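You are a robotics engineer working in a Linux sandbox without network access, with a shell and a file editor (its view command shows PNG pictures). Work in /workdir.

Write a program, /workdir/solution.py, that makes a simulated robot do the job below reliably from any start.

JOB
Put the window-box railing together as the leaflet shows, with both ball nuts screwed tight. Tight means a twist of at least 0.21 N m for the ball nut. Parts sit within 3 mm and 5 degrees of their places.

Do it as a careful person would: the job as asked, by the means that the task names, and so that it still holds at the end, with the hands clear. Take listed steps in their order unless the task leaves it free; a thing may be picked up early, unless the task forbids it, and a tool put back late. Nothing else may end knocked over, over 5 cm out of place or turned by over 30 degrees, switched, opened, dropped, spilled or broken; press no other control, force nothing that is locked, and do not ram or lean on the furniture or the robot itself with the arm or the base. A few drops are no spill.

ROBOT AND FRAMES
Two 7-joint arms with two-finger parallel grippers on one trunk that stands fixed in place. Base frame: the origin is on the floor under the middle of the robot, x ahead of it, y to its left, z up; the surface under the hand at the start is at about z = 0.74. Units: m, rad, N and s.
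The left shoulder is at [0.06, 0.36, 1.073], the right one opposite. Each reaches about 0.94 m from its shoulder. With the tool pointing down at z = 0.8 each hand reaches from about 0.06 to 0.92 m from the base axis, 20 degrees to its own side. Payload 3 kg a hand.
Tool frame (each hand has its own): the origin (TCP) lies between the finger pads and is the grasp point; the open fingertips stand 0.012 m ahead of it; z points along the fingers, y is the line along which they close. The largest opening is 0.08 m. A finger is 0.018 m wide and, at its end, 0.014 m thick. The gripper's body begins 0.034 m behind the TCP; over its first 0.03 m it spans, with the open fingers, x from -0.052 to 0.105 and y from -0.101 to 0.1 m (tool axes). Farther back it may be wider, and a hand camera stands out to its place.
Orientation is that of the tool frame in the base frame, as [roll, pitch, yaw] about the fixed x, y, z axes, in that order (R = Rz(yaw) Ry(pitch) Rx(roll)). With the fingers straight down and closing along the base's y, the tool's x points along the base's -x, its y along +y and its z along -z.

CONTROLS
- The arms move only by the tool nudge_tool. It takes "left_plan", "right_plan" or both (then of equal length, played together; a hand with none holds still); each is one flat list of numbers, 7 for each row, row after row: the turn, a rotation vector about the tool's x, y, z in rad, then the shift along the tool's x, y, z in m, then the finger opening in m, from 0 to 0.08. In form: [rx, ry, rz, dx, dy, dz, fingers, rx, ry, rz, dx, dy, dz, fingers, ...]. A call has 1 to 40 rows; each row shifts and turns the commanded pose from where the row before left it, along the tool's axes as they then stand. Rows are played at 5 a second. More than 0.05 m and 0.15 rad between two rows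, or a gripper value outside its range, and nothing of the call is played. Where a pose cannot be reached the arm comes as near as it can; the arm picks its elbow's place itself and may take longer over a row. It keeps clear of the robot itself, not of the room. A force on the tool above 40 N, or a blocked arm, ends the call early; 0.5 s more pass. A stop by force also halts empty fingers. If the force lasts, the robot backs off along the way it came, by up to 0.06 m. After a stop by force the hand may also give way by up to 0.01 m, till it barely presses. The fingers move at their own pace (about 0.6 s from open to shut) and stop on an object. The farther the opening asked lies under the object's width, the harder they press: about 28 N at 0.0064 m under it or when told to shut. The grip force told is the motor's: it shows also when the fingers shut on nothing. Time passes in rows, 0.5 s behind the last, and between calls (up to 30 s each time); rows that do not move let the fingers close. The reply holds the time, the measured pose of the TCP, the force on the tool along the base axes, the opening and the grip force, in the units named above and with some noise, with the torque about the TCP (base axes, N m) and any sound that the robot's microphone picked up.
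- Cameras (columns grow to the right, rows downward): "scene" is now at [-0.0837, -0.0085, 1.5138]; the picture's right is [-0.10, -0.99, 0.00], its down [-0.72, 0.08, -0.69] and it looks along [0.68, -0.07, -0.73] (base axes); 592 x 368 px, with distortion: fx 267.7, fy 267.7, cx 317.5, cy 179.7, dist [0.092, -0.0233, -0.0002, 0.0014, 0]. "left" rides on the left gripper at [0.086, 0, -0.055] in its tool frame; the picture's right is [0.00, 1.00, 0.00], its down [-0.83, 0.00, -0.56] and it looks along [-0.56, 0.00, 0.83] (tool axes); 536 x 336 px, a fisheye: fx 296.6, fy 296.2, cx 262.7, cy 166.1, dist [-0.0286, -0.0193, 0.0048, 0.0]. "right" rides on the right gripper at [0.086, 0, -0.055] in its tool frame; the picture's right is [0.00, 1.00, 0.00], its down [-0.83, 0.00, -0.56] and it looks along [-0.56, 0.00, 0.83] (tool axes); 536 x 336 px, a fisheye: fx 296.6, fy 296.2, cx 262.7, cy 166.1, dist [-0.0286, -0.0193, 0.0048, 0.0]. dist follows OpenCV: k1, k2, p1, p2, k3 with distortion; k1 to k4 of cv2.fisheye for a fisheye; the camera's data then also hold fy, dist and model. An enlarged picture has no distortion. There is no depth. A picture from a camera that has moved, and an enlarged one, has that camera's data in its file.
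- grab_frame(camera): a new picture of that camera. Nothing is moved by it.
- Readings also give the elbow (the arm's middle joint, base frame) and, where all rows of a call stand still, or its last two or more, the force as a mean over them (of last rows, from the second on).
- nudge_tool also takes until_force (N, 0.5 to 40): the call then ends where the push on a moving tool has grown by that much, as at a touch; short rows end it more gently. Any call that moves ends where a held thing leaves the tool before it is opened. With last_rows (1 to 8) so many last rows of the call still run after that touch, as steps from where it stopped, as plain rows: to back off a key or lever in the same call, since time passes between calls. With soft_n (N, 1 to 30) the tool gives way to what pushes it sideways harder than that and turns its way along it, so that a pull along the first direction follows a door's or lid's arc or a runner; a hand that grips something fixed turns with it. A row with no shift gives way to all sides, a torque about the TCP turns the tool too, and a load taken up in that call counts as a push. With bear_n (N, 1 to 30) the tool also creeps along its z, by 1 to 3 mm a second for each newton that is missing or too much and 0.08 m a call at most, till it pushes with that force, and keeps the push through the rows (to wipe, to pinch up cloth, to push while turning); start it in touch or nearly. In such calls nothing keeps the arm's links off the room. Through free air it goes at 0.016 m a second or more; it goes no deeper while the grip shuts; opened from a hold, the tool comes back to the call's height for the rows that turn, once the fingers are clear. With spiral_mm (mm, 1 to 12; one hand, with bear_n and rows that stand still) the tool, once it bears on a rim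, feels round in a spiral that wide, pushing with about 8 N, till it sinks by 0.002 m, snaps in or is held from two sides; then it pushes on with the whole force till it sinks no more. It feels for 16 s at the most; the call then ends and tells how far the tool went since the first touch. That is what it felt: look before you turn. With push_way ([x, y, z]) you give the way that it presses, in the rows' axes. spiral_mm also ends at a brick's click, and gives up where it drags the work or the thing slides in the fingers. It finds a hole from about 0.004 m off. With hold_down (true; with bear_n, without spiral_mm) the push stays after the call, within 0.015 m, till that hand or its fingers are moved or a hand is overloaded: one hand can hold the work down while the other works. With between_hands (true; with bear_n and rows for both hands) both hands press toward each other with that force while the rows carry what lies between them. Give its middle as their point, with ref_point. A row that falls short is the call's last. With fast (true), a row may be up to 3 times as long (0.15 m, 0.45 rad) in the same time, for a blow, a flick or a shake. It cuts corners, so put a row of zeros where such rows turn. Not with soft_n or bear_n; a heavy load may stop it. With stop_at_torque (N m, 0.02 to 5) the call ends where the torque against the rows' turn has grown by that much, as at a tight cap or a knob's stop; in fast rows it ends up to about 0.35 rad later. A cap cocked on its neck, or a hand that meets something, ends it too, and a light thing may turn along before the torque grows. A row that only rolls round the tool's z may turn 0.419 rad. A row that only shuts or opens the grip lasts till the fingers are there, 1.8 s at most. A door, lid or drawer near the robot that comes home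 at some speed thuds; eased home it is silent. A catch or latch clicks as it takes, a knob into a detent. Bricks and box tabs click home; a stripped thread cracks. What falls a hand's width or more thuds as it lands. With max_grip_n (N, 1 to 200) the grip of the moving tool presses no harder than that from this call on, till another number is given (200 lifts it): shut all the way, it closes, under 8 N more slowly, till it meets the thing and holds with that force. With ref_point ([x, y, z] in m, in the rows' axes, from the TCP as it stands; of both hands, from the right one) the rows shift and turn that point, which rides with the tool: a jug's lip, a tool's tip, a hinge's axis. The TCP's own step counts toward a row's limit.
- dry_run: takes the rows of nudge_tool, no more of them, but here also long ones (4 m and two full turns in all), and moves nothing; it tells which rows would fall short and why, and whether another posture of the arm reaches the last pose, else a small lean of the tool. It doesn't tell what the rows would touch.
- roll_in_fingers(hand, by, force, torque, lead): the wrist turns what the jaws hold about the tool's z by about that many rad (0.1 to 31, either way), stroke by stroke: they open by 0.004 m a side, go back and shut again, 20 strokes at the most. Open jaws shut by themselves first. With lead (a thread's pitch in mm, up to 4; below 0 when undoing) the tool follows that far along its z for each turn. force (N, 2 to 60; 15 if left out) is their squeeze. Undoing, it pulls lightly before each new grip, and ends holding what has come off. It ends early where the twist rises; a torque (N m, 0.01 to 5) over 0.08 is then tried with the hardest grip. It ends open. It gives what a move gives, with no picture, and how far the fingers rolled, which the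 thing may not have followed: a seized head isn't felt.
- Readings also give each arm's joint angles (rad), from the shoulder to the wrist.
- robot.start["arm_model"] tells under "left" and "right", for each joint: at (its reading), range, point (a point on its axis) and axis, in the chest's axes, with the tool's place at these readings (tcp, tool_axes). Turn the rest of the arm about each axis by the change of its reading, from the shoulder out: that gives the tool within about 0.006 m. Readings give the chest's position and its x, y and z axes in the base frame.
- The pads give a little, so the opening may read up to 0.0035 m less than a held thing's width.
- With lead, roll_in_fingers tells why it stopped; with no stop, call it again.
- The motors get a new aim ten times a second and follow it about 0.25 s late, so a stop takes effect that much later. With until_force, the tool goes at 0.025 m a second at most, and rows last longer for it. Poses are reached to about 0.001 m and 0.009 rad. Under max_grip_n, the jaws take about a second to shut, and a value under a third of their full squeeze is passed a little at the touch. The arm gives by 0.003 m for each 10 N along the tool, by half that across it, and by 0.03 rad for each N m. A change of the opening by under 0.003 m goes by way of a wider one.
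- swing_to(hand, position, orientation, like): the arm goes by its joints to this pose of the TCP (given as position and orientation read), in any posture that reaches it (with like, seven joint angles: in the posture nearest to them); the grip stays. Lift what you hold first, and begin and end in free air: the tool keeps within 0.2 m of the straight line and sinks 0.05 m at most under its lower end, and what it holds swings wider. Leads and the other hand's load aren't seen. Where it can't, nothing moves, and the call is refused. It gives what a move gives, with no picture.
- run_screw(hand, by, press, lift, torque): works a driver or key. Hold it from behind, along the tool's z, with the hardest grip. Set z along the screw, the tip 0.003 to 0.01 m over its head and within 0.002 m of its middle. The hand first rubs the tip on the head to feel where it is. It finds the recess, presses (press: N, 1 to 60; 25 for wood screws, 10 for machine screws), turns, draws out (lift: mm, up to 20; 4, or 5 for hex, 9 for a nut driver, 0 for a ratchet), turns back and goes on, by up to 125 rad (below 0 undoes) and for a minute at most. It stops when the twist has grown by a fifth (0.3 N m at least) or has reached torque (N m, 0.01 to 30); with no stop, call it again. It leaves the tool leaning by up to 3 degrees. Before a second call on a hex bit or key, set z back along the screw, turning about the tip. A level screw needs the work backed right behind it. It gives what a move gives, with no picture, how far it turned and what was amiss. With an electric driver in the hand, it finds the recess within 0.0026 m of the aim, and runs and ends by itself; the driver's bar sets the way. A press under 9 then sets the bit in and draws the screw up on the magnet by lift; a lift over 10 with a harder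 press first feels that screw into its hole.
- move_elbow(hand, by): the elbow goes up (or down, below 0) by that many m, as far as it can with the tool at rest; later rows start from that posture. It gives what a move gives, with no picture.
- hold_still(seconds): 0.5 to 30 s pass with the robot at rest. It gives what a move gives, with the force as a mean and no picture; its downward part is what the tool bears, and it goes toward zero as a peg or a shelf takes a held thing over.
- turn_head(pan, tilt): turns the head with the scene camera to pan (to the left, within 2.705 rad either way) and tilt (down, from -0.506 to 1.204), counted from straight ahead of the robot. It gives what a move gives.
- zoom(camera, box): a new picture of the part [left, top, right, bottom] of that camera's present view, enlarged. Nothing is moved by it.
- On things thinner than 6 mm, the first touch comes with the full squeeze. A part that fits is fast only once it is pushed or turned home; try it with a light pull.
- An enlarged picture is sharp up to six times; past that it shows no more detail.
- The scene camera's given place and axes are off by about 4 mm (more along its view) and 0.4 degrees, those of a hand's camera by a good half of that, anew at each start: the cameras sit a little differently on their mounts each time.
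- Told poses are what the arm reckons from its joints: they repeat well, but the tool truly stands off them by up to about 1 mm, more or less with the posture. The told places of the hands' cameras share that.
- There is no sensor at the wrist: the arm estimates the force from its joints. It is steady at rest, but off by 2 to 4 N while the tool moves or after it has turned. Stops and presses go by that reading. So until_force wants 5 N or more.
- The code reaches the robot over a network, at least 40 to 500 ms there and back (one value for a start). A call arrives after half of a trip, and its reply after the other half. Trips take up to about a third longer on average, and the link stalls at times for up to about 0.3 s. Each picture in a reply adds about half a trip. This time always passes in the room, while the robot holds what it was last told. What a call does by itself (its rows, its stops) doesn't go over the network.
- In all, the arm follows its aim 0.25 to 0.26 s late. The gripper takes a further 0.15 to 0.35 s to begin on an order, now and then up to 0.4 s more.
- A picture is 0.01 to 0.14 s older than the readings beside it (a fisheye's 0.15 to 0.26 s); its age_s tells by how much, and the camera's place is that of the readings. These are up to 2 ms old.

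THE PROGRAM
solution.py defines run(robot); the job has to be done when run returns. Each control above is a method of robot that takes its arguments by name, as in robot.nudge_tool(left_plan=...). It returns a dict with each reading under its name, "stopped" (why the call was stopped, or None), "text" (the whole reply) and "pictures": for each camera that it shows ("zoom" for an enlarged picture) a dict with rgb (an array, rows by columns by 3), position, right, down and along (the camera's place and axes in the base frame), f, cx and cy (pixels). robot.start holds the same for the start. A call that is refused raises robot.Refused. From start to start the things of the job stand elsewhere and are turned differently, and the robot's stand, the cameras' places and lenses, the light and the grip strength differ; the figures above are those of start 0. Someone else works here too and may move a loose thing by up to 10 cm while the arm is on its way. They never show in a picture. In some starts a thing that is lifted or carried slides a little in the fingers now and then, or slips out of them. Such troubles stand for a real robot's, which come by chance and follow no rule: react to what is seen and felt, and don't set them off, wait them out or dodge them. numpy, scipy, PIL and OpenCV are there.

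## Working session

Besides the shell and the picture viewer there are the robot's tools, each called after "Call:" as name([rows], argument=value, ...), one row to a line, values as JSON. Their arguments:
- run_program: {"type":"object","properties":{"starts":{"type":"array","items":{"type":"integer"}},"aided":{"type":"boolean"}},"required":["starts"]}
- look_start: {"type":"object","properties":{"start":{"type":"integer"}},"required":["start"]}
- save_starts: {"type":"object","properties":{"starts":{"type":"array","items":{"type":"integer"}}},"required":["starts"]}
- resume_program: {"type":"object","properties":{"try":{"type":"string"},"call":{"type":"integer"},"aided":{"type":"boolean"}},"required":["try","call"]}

Start 0 reads:
time_s: 0.0
left_position: [0.5479, 0.2378, 1.0939]
left_orientation: [-3.142, 0.0, -3.142]
left_wrist_force: [0.0, 0.0, 0.0]
left_wrist_torque: [0.0, 0.0, 0.0]
left_width: 0.0801
left_grip_force: 0.2
left_joint angles: [0.131, -0.15, 0.11, 2.182, 0.019, 1.11, 0.232]
left_elbow: [0.0921, 0.3471, 1.3981]
right_position: [0.5413, -0.1577, 1.0925]
right_orientation: [-3.141, 0.0, -3.142]
right_wrist_force: [0.0, 0.0, 0.0]
right_wrist_torque: [0.0, 0.0, 0.0]
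right_width: 0.0801
right_grip_force: 0.1
right_joint angles: [0.304, -0.093, 0.091, 2.121, 0.009, 1.114, 0.391]
right_elbow: [0.1081, -0.337, 1.395]
chest position: [-0.0001, -0.0001, 1.0731]
chest axes: [[1.0, 0.0004, 0.0], [-0.0004, 1.0, 0.0], [0.0, 0.0, 1.0]]
head pan, tilt: [-0.105, 0.815]
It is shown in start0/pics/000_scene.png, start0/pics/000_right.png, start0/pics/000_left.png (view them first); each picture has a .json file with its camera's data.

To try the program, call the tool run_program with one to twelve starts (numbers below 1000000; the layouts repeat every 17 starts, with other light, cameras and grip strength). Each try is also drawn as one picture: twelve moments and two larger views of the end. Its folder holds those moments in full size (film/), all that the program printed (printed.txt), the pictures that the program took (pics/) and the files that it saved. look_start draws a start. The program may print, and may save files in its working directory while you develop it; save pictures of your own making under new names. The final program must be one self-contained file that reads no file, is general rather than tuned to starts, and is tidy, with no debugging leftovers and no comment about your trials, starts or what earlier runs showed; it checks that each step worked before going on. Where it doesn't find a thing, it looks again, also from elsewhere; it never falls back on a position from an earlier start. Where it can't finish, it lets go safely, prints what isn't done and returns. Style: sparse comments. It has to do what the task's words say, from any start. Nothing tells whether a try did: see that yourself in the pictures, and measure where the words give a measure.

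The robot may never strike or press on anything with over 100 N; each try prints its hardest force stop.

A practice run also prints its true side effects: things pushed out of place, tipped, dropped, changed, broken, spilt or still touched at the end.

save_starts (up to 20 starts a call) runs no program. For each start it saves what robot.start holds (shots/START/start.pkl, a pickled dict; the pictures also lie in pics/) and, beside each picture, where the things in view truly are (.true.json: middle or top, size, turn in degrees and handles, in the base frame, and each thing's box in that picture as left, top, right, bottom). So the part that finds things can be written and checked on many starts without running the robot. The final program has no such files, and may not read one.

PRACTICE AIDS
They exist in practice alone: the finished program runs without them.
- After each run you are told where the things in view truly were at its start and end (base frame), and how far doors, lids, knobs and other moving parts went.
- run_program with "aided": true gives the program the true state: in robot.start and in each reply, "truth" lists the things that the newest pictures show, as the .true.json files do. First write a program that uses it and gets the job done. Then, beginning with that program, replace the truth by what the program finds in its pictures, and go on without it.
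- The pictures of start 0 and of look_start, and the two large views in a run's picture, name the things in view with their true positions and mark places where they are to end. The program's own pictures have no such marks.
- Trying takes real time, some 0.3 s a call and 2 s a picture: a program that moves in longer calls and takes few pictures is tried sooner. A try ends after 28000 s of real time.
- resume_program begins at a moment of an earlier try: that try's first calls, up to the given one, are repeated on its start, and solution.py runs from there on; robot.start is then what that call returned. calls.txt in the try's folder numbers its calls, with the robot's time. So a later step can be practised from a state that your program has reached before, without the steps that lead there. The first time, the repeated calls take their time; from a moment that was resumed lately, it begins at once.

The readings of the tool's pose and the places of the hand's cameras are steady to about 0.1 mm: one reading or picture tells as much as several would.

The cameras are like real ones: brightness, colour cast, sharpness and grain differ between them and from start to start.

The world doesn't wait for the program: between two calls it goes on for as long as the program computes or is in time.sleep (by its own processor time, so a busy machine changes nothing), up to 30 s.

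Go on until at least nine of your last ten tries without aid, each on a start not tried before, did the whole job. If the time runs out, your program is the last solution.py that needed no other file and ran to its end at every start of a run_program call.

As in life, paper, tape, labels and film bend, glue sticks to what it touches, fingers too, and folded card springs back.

```bash
cd /workdir; ls -laR . | head -50; cat start0/pics/*.json; nproc; free -g; python3 -c "import cv2, scipy, numpy; print(cv2.__version__, scipy.__version__, numpy.__version__)"
```

```text
.:
total 16
drwxr-xr-x  4 agent agent 4096 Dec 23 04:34 .
drwxr-xr-x 22 root  root  4096 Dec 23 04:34 ..
drwxr-xr-x  2 agent agent 4096 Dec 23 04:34 pics
drwxr-xr-x  3 agent agent 4096 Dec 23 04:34 start0

./pics:
total 8
drwxr-xr-x 2 agent agent 4096 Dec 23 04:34 .
drwxr-xr-x 4 agent agent 4096 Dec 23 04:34 ..

./start0:
total 12
drwxr-xr-x 3 agent agent 4096 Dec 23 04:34 .
drwxr-xr-x 4 agent agent 4096 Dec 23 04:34 ..
drwxr-xr-x 2 agent agent 4096 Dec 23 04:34 pics

./start0/pics:
total 848
drwxr-xr-x 2 agent agent   4096 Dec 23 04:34 .
drwxr-xr-x 3 agent agent   4096 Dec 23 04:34 ..
-rw-r--r-- 1 agent agent    270 Jan  1  1970 000_left.json
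-rw-r--r-- 1 agent agent 263051 Jan  1  1970 000_left.png
-rw-r--r-- 1 agent agent    269 Jan  1  1970 000_right.json
-rw-r--r-- 1 agent agent 254763 Jan  1  1970 000_right.png
-rw-r--r-- 1 agent agent    278 Jan  1  1970 000_scene.json
-rw-r--r-- 1 agent agent 323553 Jan  1  1970 000_scene.png
{"position": [0.4626, 0.2383, 1.1482], "right": [-0.0014, 1.0, -0.0001], "down": [0.8268, 0.0013, 0.5626], "along": [0.5626, 0.0007, -0.8268], "f": 296.6, "cx": 262.7, "cy": 166.1, "fy": 296.2, "dist": [-0.0286, -0.0193, 0.0048, 0.0], "model": "fisheye", "age_s": 0.204}{"position": [0.4559, -0.1576, 1.1459], "right": [-0.0013, 1.0, 0.0001], "down": [0.8268, 0.001, 0.5624], "along": [0.5624, 0.0007, -0.8268], "f": 296.6, "cx": 262.7, "cy": 166.1, "fy": 296.2, "dist": [-0.0286, -0.0193, 0.0048, 0.0], "model": "fisheye", "age_s": 0.208}{"position": [-0.0837, -0.0085, 1.5138], "right": [-0.1045, -0.9945, 0.0], "down": [-0.7237, 0.076, -0.6859], "along": [0.6822, -0.0717, -0.7276], "f": 267.7, "cx": 317.5, "cy": 179.7, "fy": 267.7, "dist": [0.092, -0.0233, -0.0002, 0.0014, 0], "model": "radial", "age_s": 0.105}2
               total        used        free      shared  buff/cache   available
Mem:               3           0           3           0           0           3
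Swap:              0           0           0
4.12.0 1.16.1 2.3.5
```

View /workdir/start0/pics/000_scene.png

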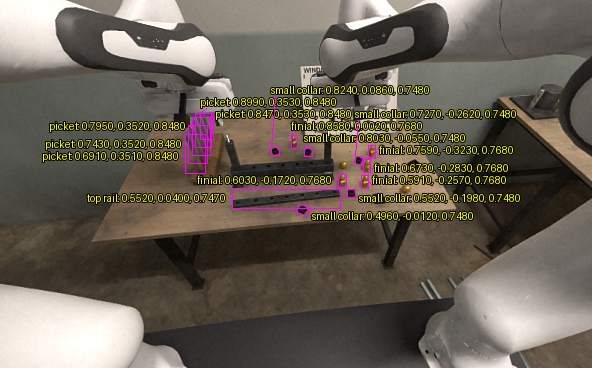

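View /workdir/start0/pics/000_right.png

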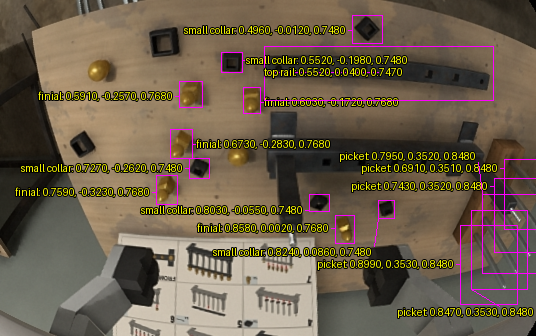

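View /workdir/start0/pics/000_left.png

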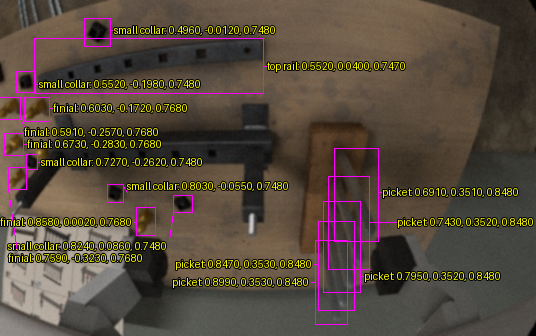

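Call:
save_starts(starts=[0,1,2,3,4,5,6,7,8,9,10,11,12,13,14,15,16])

```text
shots/0: start.pkl, pics/000_scene.true.json, pics/000_right.true.json, pics/000_left.true.json
shots/1: start.pkl, pics/000_scene.true.json, pics/000_right.true.json, pics/000_left.true.json
shots/2: start.pkl, pics/000_scene.true.json, pics/000_right.true.json, pics/000_left.true.json
shots/3: start.pkl, pics/000_scene.true.json, pics/000_right.true.json, pics/000_left.true.json
shots/4: start.pkl, pics/000_scene.true.json, pics/000_right.true.json, pics/000_left.true.json
shots/5: start.pkl, pics/000_scene.true.json, pics/000_right.true.json, pics/000_left.true.json
shots/6: start.pkl, pics/000_scene.true.json, pics/000_right.true.json, pics/000_left.true.json
shots/7: start.pkl, pics/000_scene.true.json, pics/000_right.true.json, pics/000_left.true.json
shots/8: start.pkl, pics/000_scene.true.json, pics/000_right.true.json, pics/000_left.true.json
shots/9: start.pkl, pics/000_scene.true.json, pics/000_right.true.json, pics/000_left.true.json
shots/10: start.pkl, pics/000_scene.true.json, pics/000_right.true.json, pics/000_left.true.json
shots/11: start.pkl, pics/000_scene.true.json, pics/000_right.true.json, pics/000_left.true.json
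shots/12: start.pkl, pics/000_scene.true.json, pics/000_right.true.json, pics/000_left.true.json
shots/13: start.pkl, pics/000_scene.true.json, pics/000_right.true.json, pics/000_left.true.json
shots/14: start.pkl, pics/000_scene.true.json, pics/000_right.true.json, pics/000_left.true.json
shots/15: start.pkl, pics/000_scene.true.json, pics/000_right.true.json, pics/000_left.true.json
shots/16: start.pkl, pics/000_scene.true.json, pics/000_right.true.json, pics/000_left.true.json
```

Call:
look_start(start=1)

```text
time_s: 0.0
left_position: [0.6628, 0.1397, 1.102]
left_orientation: [-3.141, -0.001, 3.141]
left_wrist_force: [0.0, 0.0, 0.0]
left_wrist_torque: [0.0, 0.0, 0.0]
left_width: 0.08
left_grip_force: 0.1
left_joint angles: [0.243, 0.272, 0.124, 1.628, -0.035, 1.243, 0.374]
left_elbow: [0.2171, 0.311, 1.355]
right_position: [0.447, -0.26, 1.0509]
right_orientation: [3.142, 0.0, -3.14]
right_wrist_force: [0.0, 0.0, 0.0]
right_wrist_torque: [0.0, 0.0, 0.0]
right_width: 0.08
right_grip_force: 0.0
right_joint angles: [0.157, -0.431, 0.093, 2.567, 0.047, 1.005, 0.213]
right_elbow: [0.0021, -0.3621, 1.3939]
chest position: [0.0, 0.0002, 1.073]
chest axes: [[1.0, 0.0004, 0.0], [-0.0004, 1.0, 0.0], [0.0, 0.0, 1.0]]
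head pan, tilt: [-0.131, 0.813]
pictures: runs/002_start1/pics/000_scene.png, runs/002_start1/pics/000_right.png, runs/002_start1/pics/000_left.png
```

```bash
cd /workdir; for c in scene right left; do cat shots/0/pics/000_$c.true.json; echo; echo; done; ls shots/0/pics; python3 -c "
import pickle
s=pickle.load(open('shots/0/start.pkl','rb'))
for k,v in s.items():
    if k=='pictures':
        for c,p in v.items(): print(c,{a:(b if a!='rgb' else b.shape) for a,b in p.items()})
    else: print(repr(k),repr(v))
"
```

```text
{"time_s": 0.0, "things": [{"name": "picket", "centre": [0.691, 0.351, 0.848], "size": [0.012, 0.012, 0.205], "yaw": -89.0, "tilt": 0, "foot_top_z": [0.746, 0.951], "box": [185, 134, 205, 173]}, {"name": "small collar", "centre": [0.803, -0.055, 0.748], "size": [0.026, 0.026, 0.017], "yaw": -117.0, "tilt": 0, "foot_top_z": [0.74, 0.757], "box": [304, 148, 312, 156]}, {"name": "finial", "centre": [0.673, -0.283, 0.768], "size": [0.022, 0.022, 0.056], "yaw": 143.0, "tilt": 0, "foot_top_z": [0.74, 0.796], "box": [363, 159, 370, 172]}, {"name": "picket", "centre": [0.743, 0.352, 0.848], "size": [0.012, 0.012, 0.205], "yaw": -89.0, "tilt": 0, "foot_top_z": [0.746, 0.951], "box": [188, 125, 207, 163]}, {"name": "small collar", "centre": [0.552, -0.198, 0.748], "size": [0.026, 0.026, 0.017], "yaw": 176.0, "tilt": 0, "foot_top_z": [0.74, 0.757], "box": [347, 189, 355, 197]}, {"name": "finial", "centre": [0.858, 0.002, 0.768], "size": [0.022, 0.022, 0.056], "yaw": -149.0, "tilt": 0, "foot_top_z": [0.74, 0.796], "box": [291, 135, 297, 148]}, {"name": "picket", "centre": [0.795, 0.352, 0.848], "size": [0.012, 0.012, 0.205], "yaw": -89.0, "tilt": 0, "foot_top_z": [0.746, 0.951], "box": [192, 117, 210, 155]}, {"name": "small collar", "centre": [0.496, -0.012, 0.748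], "size": [0.026, 0.026, 0.017], "yaw": 139.0, "tilt": 0, "foot_top_z": [0.74, 0.757], "box": [297, 205, 308, 214]}, {"name": "finial", "centre": [0.603, -0.172, 0.768], "size": [0.022, 0.022, 0.056], "yaw": -173.0, "tilt": 0, "foot_top_z": [0.74, 0.796], "box": [338, 174, 346, 187]}, {"name": "picket", "centre": [0.847, 0.353, 0.848], "size": [0.012, 0.012, 0.205], "yaw": -89.0, "tilt": 0, "foot_top_z": [0.746, 0.951], "box": [195, 113, 211, 147]}, {"name": "small collar", "centre": [0.727, -0.262, 0.748], "size": [0.026, 0.026, 0.017], "yaw": -31.0, "tilt": 0, "foot_top_z": [0.74, 0.757], "box": [355, 156, 362, 164]}, {"name": "finial", "centre": [0.591, -0.257, 0.768], "size": [0.022, 0.022, 0.056], "yaw": 1.0, "tilt": 0, "foot_top_z": [0.74, 0.796], "box": [361, 175, 368, 188]}, {"name": "picket", "centre": [0.899, 0.353, 0.848], "size": [0.012, 0.012, 0.205], "yaw": -89.0, "tilt": 0, "foot_top_z": [0.746, 0.951], "box": [200, 113, 213, 139]}, {"name": "small collar", "centre": [0.824, 0.086, 0.748], "size": [0.026, 0.026, 0.017], "yaw": 23.0, "tilt": 0, "foot_top_z": [0.74, 0.757], "box": [271, 147, 279, 155]}, {"name": "finial", "centre": [0.759, -0.323, 0.768], "size": [0.022, 0.022, 0.056], "yaw": 113.0, "tilt": 0, "foot_top_z": [0.74, 0.796], "box": [368, 145, 375, 158]}, {"name": "top rail", "centre": [0.552, 0.04, 0.747], "size": [0.39, 0.03, 0.014], "yaw": -88.0, "tilt": 0, "foot_top_z": [0.74, 0.754], "box": [232, 189, 340, 208]}]}

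{"time_s": 0.0, "things": [{"name": "picket", "centre": [0.691, 0.351, 0.848], "size": [0.012, 0.012, 0.205], "yaw": -89.0, "tilt": 0, "foot_top_z": [0.746, 0.951], "box": [504, 159, 559, 229]}, {"name": "small collar", "centre": [0.803, -0.055, 0.748], "size": [0.026, 0.026, 0.017], "yaw": -117.0, "tilt": 0, "foot_top_z": [0.74, 0.757], "box": [309, 194, 329, 211]}, {"name": "finial", "centre": [0.673, -0.283, 0.768], "size": [0.022, 0.022, 0.056], "yaw": 143.0, "tilt": 0, "foot_top_z": [0.74, 0.796], "box": [170, 129, 192, 158]}, {"name": "picket", "centre": [0.743, 0.352, 0.848], "size": [0.012, 0.012, 0.205], "yaw": -89.0, "tilt": 0, "foot_top_z": [0.746, 0.951], "box": [494, 178, 549, 252]}, {"name": "small collar", "centre": [0.552, -0.198, 0.748], "size": [0.026, 0.026, 0.017], "yaw": 176.0, "tilt": 0, "foot_top_z": [0.74, 0.757], "box": [221, 52, 242, 72]}, {"name": "finial", "centre": [0.858, 0.002, 0.768], "size": [0.022, 0.022, 0.056], "yaw": -149.0, "tilt": 0, "foot_top_z": [0.74, 0.796], "box": [335, 215, 354, 243]}, {"name": "picket", "centre": [0.795, 0.352, 0.848], "size": [0.012, 0.012, 0.205], "yaw": -89.0, "tilt": 0, "foot_top_z": [0.746, 0.951], "box": [482, 194, 538, 273]}, {"name": "small collar", "centre": [0.496, -0.012, 0.748], "size": [0.026, 0.026, 0.017], "yaw": 139.0, "tilt": 0, "foot_top_z": [0.74, 0.757], "box": [352, 15, 382, 43]}, {"name": "finial", "centre": [0.603, -0.172, 0.768], "size": [0.022, 0.022, 0.056], "yaw": -173.0, "tilt": 0, "foot_top_z": [0.74, 0.796], "box": [243, 87, 260, 113]}, {"name": "picket", "centre": [0.847, 0.353, 0.848], "size": [0.012, 0.012, 0.205], "yaw": -89.0, "tilt": 0, "foot_top_z": [0.746, 0.951], "box": [471, 210, 527, 289]}, {"name": "small collar", "centre": [0.727, -0.262, 0.748], "size": [0.026, 0.026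, 0.017], "yaw": -31.0, "tilt": 0, "foot_top_z": [0.74, 0.757], "box": [189, 158, 209, 178]}, {"name": "finial", "centre": [0.591, -0.257, 0.768], "size": [0.022, 0.022, 0.056], "yaw": 1.0, "tilt": 0, "foot_top_z": [0.74, 0.796], "box": [179, 81, 202, 107]}, {"name": "picket", "centre": [0.899, 0.353, 0.848], "size": [0.012, 0.012, 0.205], "yaw": -89.0, "tilt": 0, "foot_top_z": [0.746, 0.951], "box": [460, 225, 517, 304]}, {"name": "small collar", "centre": [0.824, 0.086, 0.748], "size": [0.026, 0.026, 0.017], "yaw": 23.0, "tilt": 0, "foot_top_z": [0.74, 0.757], "box": [378, 200, 394, 218]}, {"name": "finial", "centre": [0.759, -0.323, 0.768], "size": [0.022, 0.022, 0.056], "yaw": 113.0, "tilt": 0, "foot_top_z": [0.74, 0.796], "box": [156, 175, 177, 204]}, {"name": "top rail", "centre": [0.552, 0.04, 0.747], "size": [0.39, 0.03, 0.014], "yaw": -88.0, "tilt": 0, "foot_top_z": [0.74, 0.754], "box": [264, 46, 493, 100]}]}

{"time_s": 0.0, "things": [{"name": "picket", "centre": [0.691, 0.351, 0.848], "size": [0.012, 0.012, 0.205], "yaw": -89.0, "tilt": 0, "foot_top_z": [0.746, 0.951], "box": [334, 148, 378, 241]}, {"name": "small collar", "centre": [0.803, -0.055, 0.748], "size": [0.026, 0.026, 0.017], "yaw": -117.0, "tilt": 0, "foot_top_z": [0.74, 0.757], "box": [107, 184, 123, 202]}, {"name": "finial", "centre": [0.673, -0.283, 0.768], "size": [0.022, 0.022, 0.056], "yaw": 143.0, "tilt": 0, "foot_top_z": [0.74, 0.796], "box": [4, 133, 23, 155]}, {"name": "picket", "centre": [0.743, 0.352, 0.848], "size": [0.012, 0.012, 0.205], "yaw": -89.0, "tilt": 0, "foot_top_z": [0.746, 0.951], "box": [328, 176, 369, 269]}, {"name": "small collar", "centre": [0.552, -0.198, 0.748], "size": [0.026, 0.026, 0.017], "yaw": 176.0, "tilt": 0, "foot_top_z": [0.74, 0.757], "box": [16, 71, 35,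 92]}, {"name": "finial", "centre": [0.858, 0.002, 0.768], "size": [0.022, 0.022, 0.056], "yaw": -149.0, "tilt": 0, "foot_top_z": [0.74, 0.796], "box": [136, 207, 155, 235]}, {"name": "picket", "centre": [0.795, 0.352, 0.848], "size": [0.012, 0.012, 0.205], "yaw": -89.0, "tilt": 0, "foot_top_z": [0.746, 0.951], "box": [323, 201, 360, 292]}, {"name": "small collar", "centre": [0.496, -0.012, 0.748], "size": [0.026, 0.026, 0.017], "yaw": 139.0, "tilt": 0, "foot_top_z": [0.74, 0.757], "box": [84, 18, 110, 46]}, {"name": "finial", "centre": [0.603, -0.172, 0.768], "size": [0.022, 0.022, 0.056], "yaw": -173.0, "tilt": 0, "foot_top_z": [0.74, 0.796], "box": [24, 97, 49, 121]}, {"name": "picket", "centre": [0.847, 0.353, 0.848], "size": [0.012, 0.012, 0.205], "yaw": -89.0, "tilt": 0, "foot_top_z": [0.746, 0.951], "box": [318, 221, 354, 310]}, {"name": "small collar", "centre": [0.727, -0.262, 0.748], "size": [0.026, 0.026, 0.017], "yaw": -31.0, "tilt": 0, "foot_top_z": [0.74, 0.757], "box": [26, 154, 37, 169]}, {"name": "finial", "centre": [0.591, -0.257, 0.768], "size": [0.022, 0.022, 0.056], "yaw": 1.0, "tilt": 0, "foot_top_z": [0.74, 0.796], "box": [-3, 97, 20, 119]}, {"name": "picket", "centre": [0.899, 0.353, 0.848], "size": [0.012, 0.012, 0.205], "yaw": -89.0, "tilt": 0, "foot_top_z": [0.746, 0.951], "box": [315, 240, 347, 324]}, {"name": "small collar", "centre": [0.824, 0.086, 0.748], "size": [0.026, 0.026, 0.017], "yaw": 23.0, "tilt": 0, "foot_top_z": [0.74, 0.757], "box": [173, 195, 192, 212]}, {"name": "finial", "centre": [0.759, -0.323, 0.768], "size": [0.022, 0.022, 0.056], "yaw": 113.0, "tilt": 0, "foot_top_z": [0.74, 0.796], "box": [8, 167, 26, 189]}, {"name": "top rail", "centre": [0.552, 0.04, 0.747], "size": [0.39, 0.03, 0.014], "yaw": -88.0, "tilt": 0, "foot_top_z":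 [0.74, 0.754], "box": [34, 38, 263, 93]}]}

000_left.json
000_left.png
000_left.true.json
000_right.json
000_right.png
000_right.true.json
000_scene.json
000_scene.png
000_scene.true.json
'stopped' None
'text' 'time_s: 0.0\nleft_position: [0.5479, 0.2378, 1.0939]\nleft_orientation: [-3.142, 0.0, -3.142]\nleft_wrist_force: [0.0, 0.0, 0.0]\nleft_wrist_torque: [0.0, 0.0, 0.0]\nleft_width: 0.0801\nleft_grip_force: 0.2\nleft_joint angles: [0.131, -0.15, 0.11, 2.182, 0.019, 1.11, 0.232]\nleft_elbow: [0.0921, 0.3471, 1.3981]\nright_position: [0.5413, -0.1577, 1.0925]\nright_orientation: [-3.141, 0.0, -3.142]\nright_wrist_force: [0.0, 0.0, 0.0]\nright_wrist_torque: [0.0, 0.0, 0.0]\nright_width: 0.0801\nright_grip_force: 0.1\nright_joint angles: [0.304, -0.093, 0.091, 2.121, 0.009, 1.114, 0.391]\nright_elbow: [0.1081, -0.337, 1.395]\nchest position: [-0.0001, -0.0001, 1.0731]\nchest axes: [[1.0, 0.0004, 0.0], [-0.0004, 1.0, 0.0], [0.0, 0.0, 1.0]]\nhead pan, tilt: [-0.105, 0.815]'
'time_s' 0.0
'left_position' [0.5479, 0.2378, 1.0939]
'left_orientation' [-3.142, 0.0, -3.142]
'left_wrist_force' [0.0, 0.0, 0.0]
'left_wrist_torque' [0.0, 0.0, 0.0]
'left_width' 0.0801
'left_grip_force' 0.2
'left_joint angles' [0.131, -0.15, 0.11, 2.182, 0.019, 1.11, 0.232]
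'left_elbow' [0.0921, 0.3471, 1.3981]
'right_position' [0.5413, -0.1577, 1.0925]
'right_orientation' [-3.141, 0.0, -3.142]
'right_wrist_force' [0.0, 0.0, 0.0]
'right_wrist_torque' [0.0, 0.0, 0.0]
'right_width' 0.0801
'right_grip_force' 0.1
'right_joint angles' [0.304, -0.093, 0.091, 2.121, 0.009, 1.114, 0.391]
'right_elbow' [0.1081, -0.337, 1.395]
'chest position' [-0.0001, -0.0001, 1.0731]
'chest axes' [[1.0, 0.0004, 0.0], [-0.0004, 1.0, 0.0], [0.0, 0.0, 1.0]]
'head pan, tilt' [-0.105, 0.815]
scene {'position': array([-0.0837, -0.0085,  1.5138]), 'right': array([-0.1045, -0.9945,  0.    ]), 'down': array([-0.7237,  0.076 , -0.6859]), 'along': array([ 0.6822, -0.0717, -0.7276]), 'f': 267.7, 'cx': 317.5, 'cy': 179.7, 'fy': 267.7, 'dist': array([ 0.092 , -0.0233, -0.0002,  0.0014,  0.    ]), 'model': 'radial', 'age_s': 0.105, 'rgb': (368, 592, 3)}
right {'position': array([ 0.4559, -0.1576,  1.1459]), 'right': array([-1.3e-03,  1.0e+00,  1.0e-04]), 'down': array([0.8268, 0.001 , 0.5624]), 'along': array([ 5.624e-01,  7.000e-04, -8.268e-01]), 'f': 296.6, 'cx': 262.7, 'cy': 166.1, 'fy': 296.2, 'dist': array([-0.0286, -0.0193,  0.0048,  0.    ]), 'model': 'fisheye', 'age_s': 0.208, 'rgb': (336, 536, 3)}
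left {'position': array([0.4626, 0.2383, 1.1482]), 'right': array([-1.4e-03,  1.0e+00, -1.0e-04]), 'down': array([0.8268, 0.0013, 0.5626]), 'along': array([ 5.626e-01,  7.000e-04, -8.268e-01]), 'f': 296.6, 'cx': 262.7, 'cy': 166.1, 'fy': 296.2, 'dist': array([-0.0286, -0.0193,  0.0048,  0.    ]), 'model': 'fisheye', 'age_s': 0.204, 'rgb': (336, 536, 3)}
'arm_model' {'left': {'at': [0.13055, -0.15045, 0.10996, 2.18079, 0.01868, 1.11038, 0.23143], 'range': [[-2.86234, 2.86234], [-1.72788, 1.72788], [-2.86234, 2.86234], [0.10472, 3.03687], [-2.86234, 2.86234], [-0.57596, 3.12414], [-3.64774, 2.07694]], 'point': [[0.06, 0.36, 0.0], [0.06, 0.36, 0.0], [0.013, 0.3662, 0.3124], [0.0922, 0.3466, 0.3247], [0.4624, 0.2579, 0.228], [0.4624, 0.2579, 0.228], [0.5481, 0.2377, 0.121]], 'axis': [[0.0, 0.0, -1.0], [0.1303, 0.9915, 0.0], [0.1486, -0.0195, -0.9887], [0.2371, 0.9714, 0.0165], [-0.872, 0.2053, 0.4443], [0.229, 0.9734, -0.0004], [0.0001, 0.0003, 1.0]], 'slides': [False, False, False, False, False, False, False], 'tcp': [0.5481, 0.2377, 0.021], 'tool_axes': [[-1.0, -0.0005, 0.0001], [-0.0005, 1.0, -0.0003], [-0.0001, -0.0003, -1.0]]}, 'right': {'at': [0.30404, -0.09268, 0.09093, 2.1211, 0.00942, 1.11265, 0.39026], 'range': [[-2.86234, 2.86234], [-1.72788, 1.72788], [-2.86234, 2.86234], [0.10472, 3.03687], [-2.86234, 2.86234], [-0.57596, 3.12414], [-3.64774, 2.07694]], 'point': [[0.06, -0.36, 0.0], [0.06, -0.36, 0.0], [0.0321, -0.3688, 0.3146], [0.1079, -0.3371, 0.3222], [0.4598, -0.1914, 0.2264], [0.4598, -0.1914, 0.2264], [0.5412, -0.1579, 0.1194]], 'axis': [[0.0, 0.0, 1.0], [-0.2994, 0.9541, 0.0], [-0.0882, -0.0277, 0.9957], [-0.3845, 0.9231, -0.0084], [0.8294, 0.3414, -0.4423], [-0.3807, 0.9247, 0.0], [0.0, 0.0, -1.0]], 'slides': [False, False, False, False, False, False, False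], 'tcp': [0.5412, -0.1579, 0.0194], 'tool_axes': [[-1.0, -0.0002, 0.0], [-0.0002, 1.0, 0.0], [0.0, 0.0, -1.0]]}}
```

View /workdir/runs/002_start1/pics/000_scene.png

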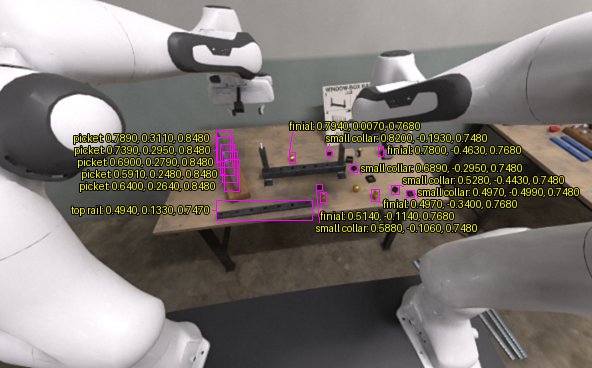

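```bash
cd /workdir; cat > mont.py <<'E'
import pickle, numpy as np, cv2, sys
from PIL import Image
cam=sys.argv[1]
ims=[]
for s in range(17):
    st=pickle.load(open(f'shots/{s}/start.pkl','rb'))
    im=st['pictures'][cam]['rgb'].copy()
    if cam=='scene': im=cv2.resize(im[50:260,130:480],None,fx=1.5,fy=1.5,interpolation=cv2.INTER_CUBIC)
    cv2.putText(im,str(s),(5,20),0,0.7,(255,255,0),2)
    ims.append(im)
ims.append(ims[0]*0)
for k in range(2):
    Image.fromarray(np.vstack([np.hstack(ims[k*9+r*3:k*9+r*3+3]) for r in range(3)])).save(f'pics/m_{cam}{k}.png')
E
python3 mont.py scene; python3 - <<'E'
import json,pickle
for s in range(17):
    T={}
    for c in ('scene','left','right'):
        for t in json.load(open(f'/workdir/shots/{s}/pics/000_{c}.true.json'))['things']:
            T[(t['name'],tuple(t['centre']))]=t
    st=pickle.load(open(f'/workdir/shots/{s}/start.pkl','rb'))
    print(s, st['left_position'], st['right_position'], st['chest position'])
    for n in sorted(set(k[0] for k in T)):
        print('   ',n,[(tuple(t['centre'][:2]),t['yaw']) for k,t in T.items() if k[0]==n], set(tuple(t['size'])+tuple(t['foot_top_z']) for k,t in T.items() if k[0]==n))
E
```

```text
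0 [0.5479, 0.2378, 1.0939] [0.5413, -0.1577, 1.0925] [-0.0001, -0.0001, 1.0731]
    finial [((0.673, -0.283), 143.0), ((0.858, 0.002), -149.0), ((0.603, -0.172), -173.0), ((0.591, -0.257), 1.0), ((0.759, -0.323), 113.0)] {(0.022, 0.022, 0.056, 0.74, 0.796)}
    picket [((0.691, 0.351), -89.0), ((0.743, 0.352), -89.0), ((0.795, 0.352), -89.0), ((0.847, 0.353), -89.0), ((0.899, 0.353), -89.0)] {(0.012, 0.012, 0.205, 0.746, 0.951)}
    small collar [((0.803, -0.055), -117.0), ((0.552, -0.198), 176.0), ((0.496, -0.012), 139.0), ((0.727, -0.262), -31.0), ((0.824, 0.086), 23.0)] {(0.026, 0.026, 0.017, 0.74, 0.757)}
    top rail [((0.552, 0.04), -88.0)] {(0.39, 0.03, 0.014, 0.74, 0.754)}
1 [0.6628, 0.1397, 1.102] [0.447, -0.26, 1.0509] [0.0, 0.0002, 1.073]
    finial [((0.497, -0.34), -54.0), ((0.514, -0.114), 7.0), ((0.796, -0.514), 164.0), ((0.78, -0.463), -58.0), ((0.794, 0.007), -167.0)] {(0.022, 0.022, 0.056, 0.74, 0.796)}
    picket [((0.591, 0.248), -72.0), ((0.64, 0.264), -72.0), ((0.69, 0.279), -72.0), ((0.739, 0.295), -72.0), ((0.789, 0.311), -72.0)] {(0.012, 0.012, 0.205, 0.746, 0.951)}
    small collar [((0.497, -0.499), 90.0), ((0.528, -0.443), -139.0), ((0.588, -0.106), 69.0), ((0.82, -0.193), -112.0), ((0.689, -0.295), 33.0)] {(0.026, 0.026, 0.017, 0.74, 0.757)}
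    top rail [((0.494, 0.133), 91.0)] {(0.39, 0.03, 0.014, 0.74, 0.754)}
2 [0.6251, 0.1328, 1.0406] [0.5789, -0.3434, 1.1037] [-0.0001, 0.0001, 1.073]
    finial [((0.463, -0.428), 167.0), ((0.373, -0.1), 31.0), ((0.699, -0.492), -32.0), ((0.815, -0.086), 24.0), ((0.42, -0.271), 178.0)] {(0.022, 0.022, 0.056, 0.74, 0.796)}
    picket [((0.466, 0.303), -102.0), ((0.517, 0.292), -102.0), ((0.568, 0.28), -102.0), ((0.619, 0.269), -102.0), ((0.67, 0.258), -102.0)] {(0.012, 0.012, 0.205, 0.746, 0.951)}
    small collar [((0.441, -0.334), 84.0), ((0.52, -0.408), -165.0), ((0.652, -0.305), -62.0), ((0.743, -0.377), 31.0), ((0.371, -0.271), -96.0)] {(0.026, 0.026, 0.017, 0.74, 0.757)}
    top rail [((0.451, -0.012), -91.0)] {(0.39, 0.03, 0.014, 0.74, 0.754)}
3 [0.5388, 0.2008, 1.0191] [0.5669, -0.1753, 1.1073] [-0.0, -0.0, 1.073]
    finial [((0.422, -0.357), -163.0), ((0.547, -0.435), -36.0), ((0.741, -0.369), -23.0), ((0.673, -0.274), -109.0), ((0.786, -0.002), 112.0)] {(0.022, 0.022, 0.056, 0.74, 0.796)}
    picket [((0.476, 0.331), -76.0), ((0.526, 0.343), -76.0), ((0.577, 0.355), -76.0), ((0.627, 0.368), -76.0), ((0.678, 0.38), -76.0)] {(0.012, 0.012, 0.205, 0.746, 0.951)}
    small collar [((0.679, -0.348), -172.0), ((0.377, -0.017), 60.0), ((0.392, -0.074), -152.0), ((0.709, 0.045), 162.0), ((0.523, -0.254), -95.0)] {(0.026, 0.026, 0.017, 0.74, 0.757)}
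    top rail [((0.445, 0.0), -90.0)] {(0.39, 0.03, 0.014, 0.74, 0.754)}
4 [0.6011, 0.2188, 1.0341] [0.5941, -0.2818, 1.1196] [0.0001, -0.0001, 1.073]
    finial [((0.798, -0.338), 144.0), ((0.538, -0.135), 46.0), ((0.685, -0.411), 20.0), ((0.791, -0.179), -148.0), ((0.539, 0.075), -19.0)] {(0.022, 0.022, 0.056, 0.74, 0.796)}
    picket [((0.5, 0.368), -61.0), ((0.546, 0.393), -61.0), ((0.591, 0.418), -61.0), ((0.637, 0.443), -61.0), ((0.683, 0.468), -61.0)] {(0.012, 0.012, 0.205, 0.746, 0.951)}
    small collar [((0.441, -0.194), 179.0), ((0.472, -0.132), -123.0), ((0.598, -0.16), 31.0), ((0.551, -0.452), 72.0), ((0.478, -0.307), -101.0)] {(0.026, 0.026, 0.017, 0.74, 0.757)}
    top rail [((0.495, 0.1), -90.0)] {(0.39, 0.03, 0.014, 0.74, 0.754)}
5 [0.6446, 0.1907, 1.1077] [0.5935, -0.2468, 1.0373] [0.0001, -0.0002, 1.0728]
    finial [((0.575, -0.371), 178.0), ((0.81, -0.435), 94.0), ((0.483, -0.184), -166.0), ((0.565, -0.485), 164.0), ((0.794, 0.012), 93.0)] {(0.022, 0.022, 0.056, 0.74, 0.796)}
    picket [((0.508, 0.367), -102.0), ((0.559, 0.356), -102.0), ((0.61, 0.344), -102.0), ((0.66, 0.333), -102.0), ((0.711, 0.322), -102.0)] {(0.012, 0.012, 0.205, 0.746, 0.951)}
    small collar [((0.493, -0.04), -131.0), ((0.789, -0.207), 43.0), ((0.826, -0.083), -172.0), ((0.49, -0.119), 46.0), ((0.66, -0.435), 105.0)] {(0.026, 0.026, 0.017, 0.74, 0.757)}
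    top rail [((0.545, 0.0), -90.0)] {(0.39, 0.03, 0.014, 0.74, 0.754)}
6 [0.622, 0.2357, 1.0483] [0.6209, -0.2716, 1.0358] [0.0001, 0.0, 1.0731]
    finial [((0.426, -0.125), 11.0), ((0.738, -0.385), 85.0), ((0.57, -0.328), -171.0), ((0.711, 0.052), -94.0), ((0.461, -0.172), -129.0)] {(0.022, 0.022, 0.056, 0.74, 0.796)}
    picket [((0.502, 0.362), -102.0), ((0.553, 0.352), -102.0), ((0.604, 0.341), -102.0), ((0.655, 0.33), -102.0), ((0.706, 0.32), -102.0)] {(0.012, 0.012, 0.205, 0.746, 0.951)}
    small collar [((0.425, -0.32), -37.0), ((0.683, -0.222), 114.0), ((0.672, -0.42), 169.0), ((0.48, -0.233), -22.0), ((0.737, -0.117), -6.0)] {(0.026, 0.026, 0.017, 0.74, 0.757)}
    top rail [((0.403, 0.165), -96.0)] {(0.39, 0.03, 0.014, 0.74, 0.754)}
7 [0.6741, 0.165, 1.0377] [0.4586, -0.3071, 1.0382] [0.0001, -0.0002, 1.0729]
    finial [((0.489, -0.487), -25.0), ((0.739, -0.242), 90.0), ((0.535, -0.237), 133.0), ((0.727, -0.044), 163.0), ((0.644, -0.341), 20.0)] {(0.022, 0.022, 0.056, 0.74, 0.796)}
    picket [((0.531, 0.362), -98.0), ((0.582, 0.355), -98.0), ((0.634, 0.347), -98.0), ((0.685, 0.34), -98.0), ((0.737, 0.333), -98.0)] {(0.012, 0.012, 0.205, 0.746, 0.951)}
    small collar [((0.736, -0.179), 55.0), ((0.623, -0.453), 157.0), ((0.389, -0.314), -100.0), ((0.743, -0.125), 56.0), ((0.69, -0.505), -21.0)] {(0.026, 0.026, 0.017, 0.74, 0.757)}
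    top rail [((0.443, 0.046), -104.0)] {(0.39, 0.03, 0.014, 0.74, 0.754)}
8 [0.6425, 0.1128, 1.093] [0.5143, -0.3849, 1.1203] [0.0, -0.0001, 1.0729]
    finial [((0.438, -0.457), 153.0), ((0.445, -0.234), -22.0), ((0.848, -0.142), 127.0), ((0.444, -0.355), 46.0), ((0.746, -0.128), 4.0)] {(0.022, 0.022, 0.056, 0.74, 0.796)}
    picket [((0.615, 0.232), -88.0), ((0.667, 0.234), -88.0), ((0.719, 0.235), -88.0), ((0.771, 0.237), -88.0), ((0.823, 0.238), -88.0)] {(0.012, 0.012, 0.205, 0.746, 0.951)}
    small collar [((0.715, -0.474), 98.0), ((0.661, -0.502), -77.0), ((0.43, -0.059), -154.0), ((0.684, -0.547), 97.0), ((0.781, -0.448), 34.0)] {(0.026, 0.026, 0.017, 0.74, 0.757)}
    top rail [((0.5, -0.04), -88.0)] {(0.39, 0.03, 0.014, 0.74, 0.754)}
9 [0.5121, 0.1761, 1.0917] [0.6433, -0.2351, 1.1093] [-0.0001, -0.0001, 1.073]
    finial [((0.506, -0.315), 20.0), ((0.648, -0.296), 174.0), ((0.435, -0.002), 85.0), ((0.748, -0.247), 178.0), ((0.772, -0.442), -63.0)] {(0.022, 0.022, 0.056, 0.74, 0.796)}
    picket [((0.511, 0.34), -98.0), ((0.562, 0.333), -98.0), ((0.614, 0.325), -98.0), ((0.665, 0.317), -98.0), ((0.717, 0.31), -98.0)] {(0.012, 0.012, 0.205, 0.746, 0.951)}
    small collar [((0.741, 0.038), 35.0), ((0.698, -0.247), -107.0), ((0.582, -0.401), -1.0), ((0.457, -0.253), -69.0), ((0.795, 0.042), 54.0)] {(0.026, 0.026, 0.017, 0.74, 0.757)}
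    top rail [((0.498, -0.007), 85.0)] {(0.39, 0.03, 0.014, 0.74, 0.754)}
10 [0.5293, 0.1046, 1.0994] [0.5203, -0.3424, 1.0274] [0.0001, 0.0001, 1.0729]
    finial [((0.592, -0.439), 172.0), ((0.735, -0.256), 129.0), ((0.734, -0.458), -8.0), ((0.583, -0.532), -60.0), ((0.735, -0.083), -112.0)] {(0.022, 0.022, 0.056, 0.74, 0.796)}
    picket [((0.524, 0.306), -95.0), ((0.576, 0.301), -95.0), ((0.628, 0.296), -95.0), ((0.68, 0.292), -95.0), ((0.731, 0.287), -95.0)] {(0.012, 0.012, 0.205, 0.746, 0.951)}
    small collar [((0.446, -0.186), -100.0), ((0.665, -0.377), 32.0), ((0.511, -0.283), -43.0), ((0.517, -0.345), 66.0), ((0.585, -0.295), -106.0)] {(0.026, 0.026, 0.017, 0.74, 0.757)}
    top rail [((0.527, -0.045), 95.0)] {(0.39, 0.03, 0.014, 0.74, 0.754)}
11 [0.6058, 0.3214, 1.0545] [0.5346, -0.193, 1.0979] [-0.0001, -0.0002, 1.0729]
    finial [((0.586, -0.327), 1.0), ((0.409, -0.371), 23.0), ((0.559, -0.274), -46.0), ((0.391, -0.449), -21.0), ((0.526, -0.389), 156.0)] {(0.022, 0.022, 0.056, 0.74, 0.796)}
    picket [((0.465, 0.371), -105.0), ((0.516, 0.357), -105.0), ((0.566, 0.344), -105.0), ((0.616, 0.331), -105.0), ((0.666, 0.318), -105.0)] {(0.012, 0.012, 0.205, 0.746, 0.951)}
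    small collar [((0.504, -0.468), 157.0), ((0.388, -0.082), -27.0), ((0.562, -0.445), -85.0), ((0.715, -0.255), -169.0), ((0.501, 0.002), 90.0)] {(0.026, 0.026, 0.017, 0.74, 0.757)}
    top rail [((0.451, 0.002), -92.0)] {(0.39, 0.03, 0.014, 0.74, 0.754)}
12 [0.5664, 0.2041, 1.1077] [0.5922, -0.3313, 1.117] [0.0, 0.0003, 1.073]
    finial [((0.82, -0.256), 62.0), ((0.542, -0.53), 87.0), ((0.58, -0.268), -115.0), ((0.533, -0.274), 52.0), ((0.641, -0.309), -78.0)] {(0.022, 0.022, 0.056, 0.74, 0.796)}
    picket [((0.67, 0.296), -110.0), ((0.719, 0.279), -110.0), ((0.768, 0.261), -110.0), ((0.817, 0.243), -110.0), ((0.865, 0.225), -110.0)] {(0.012, 0.012, 0.205, 0.746, 0.951)}
    small collar [((0.485, -0.064), 11.0), ((0.862, -0.402), 58.0), ((0.758, -0.49), 86.0), ((0.792, -0.052), -92.0), ((0.86, 0.006), 48.0)] {(0.026, 0.026, 0.017, 0.74, 0.757)}
    top rail [((0.547, -0.042), -91.0)] {(0.39, 0.03, 0.014, 0.74, 0.754)}
13 [0.6261, 0.1324, 1.0288] [0.5433, -0.3855, 1.0729] [0.0, 0.0001, 1.0729]
    finial [((0.651, -0.45), -25.0), ((0.406, -0.345), 48.0), ((0.439, -0.297), -6.0), ((0.75, -0.027), -95.0), ((0.739, -0.537), 61.0)] {(0.022, 0.022, 0.056, 0.74, 0.796)}
    picket [((0.574, 0.244), -68.0), ((0.622, 0.264), -68.0), ((0.67, 0.284), -68.0), ((0.718, 0.304), -68.0), ((0.766, 0.324), -68.0)] {(0.012, 0.012, 0.205, 0.746, 0.951)}
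    small collar [((0.436, -0.078), -112.0), ((0.638, -0.339), -59.0), ((0.474, -0.166), -94.0), ((0.573, -0.314), 162.0), ((0.708, -0.424), -18.0)] {(0.026, 0.026, 0.017, 0.74, 0.757)}
    top rail [((0.691, -0.046), -90.0)] {(0.39, 0.03, 0.014, 0.74, 0.754)}
14 [0.6088, 0.3092, 1.0458] [0.645, -0.2651, 1.101] [-0.0001, 0.0, 1.0732]
    finial [((0.44, -0.244), 153.0), ((0.617, -0.315), -162.0), ((0.452, -0.147), 14.0), ((0.653, -0.435), -142.0), ((0.68, 0.027), 177.0)] {(0.022, 0.022, 0.056, 0.74, 0.796)}
    picket [((0.449, 0.34), -96.0), ((0.501, 0.334), -96.0), ((0.552, 0.329), -96.0), ((0.604, 0.323), -96.0), ((0.656, 0.317), -96.0)] {(0.012, 0.012, 0.205, 0.746, 0.951)}
    small collar [((0.39, -0.213), -84.0), ((0.698, -0.051), -153.0), ((0.408, -0.029), 57.0), ((0.508, -0.234), 126.0), ((0.433, 0.033), -141.0)] {(0.026, 0.026, 0.017, 0.74, 0.757)}
    top rail [((0.498, 0.019), 90.0)] {(0.39, 0.03, 0.014, 0.74, 0.754)}
15 [0.573, 0.1389, 1.0839] [0.5278, -0.2673, 1.0286] [-0.0001, 0.0, 1.0731]
    finial [((0.768, -0.257), -69.0), ((0.582, -0.289), 179.0), ((0.487, -0.213), -153.0), ((0.833, -0.041), -32.0), ((0.732, -0.446), 118.0)] {(0.022, 0.022, 0.056, 0.74, 0.796)}
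    picket [((0.587, 0.311), -91.0), ((0.639, 0.31), -91.0), ((0.691, 0.309), -91.0), ((0.743, 0.309), -91.0), ((0.795, 0.308), -91.0)] {(0.012, 0.012, 0.205, 0.746, 0.951)}
    small collar [((0.579, -0.421), 86.0), ((0.629, -0.234), -93.0), ((0.742, -0.362), -19.0), ((0.865, -0.38), -109.0), ((0.791, -0.176), -162.0)] {(0.026, 0.026, 0.017, 0.74, 0.757)}
    top rail [((0.534, 0.051), -96.0)] {(0.39, 0.03, 0.014, 0.74, 0.754)}
16 [0.5129, 0.2738, 1.0429] [0.4805, -0.0683, 1.021] [0.0001, -0.0001, 1.0729]
    finial [((0.646, -0.381), 8.0), ((0.385, -0.396), 160.0), ((0.665, -0.206), 95.0), ((0.728, 0.021), -94.0), ((0.633, -0.159), -150.0)] {(0.022, 0.022, 0.056, 0.74, 0.796)}
    picket [((0.464, 0.446), -85.0), ((0.516, 0.451), -85.0), ((0.568, 0.455), -85.0), ((0.62, 0.46), -85.0), ((0.671, 0.464), -85.0)] {(0.012, 0.012, 0.205, 0.746, 0.951)}
    small collar [((0.656, -0.323), 152.0), ((0.48, 0.079), 21.0), ((0.422, -0.156), -35.0), ((0.474, -0.144), -72.0), ((0.752, -0.083), -141.0)] {(0.026, 0.026, 0.017, 0.74, 0.757)}
    top rail [((0.424, 0.167), -93.0)] {(0.39, 0.03, 0.014, 0.74, 0.754)}
```

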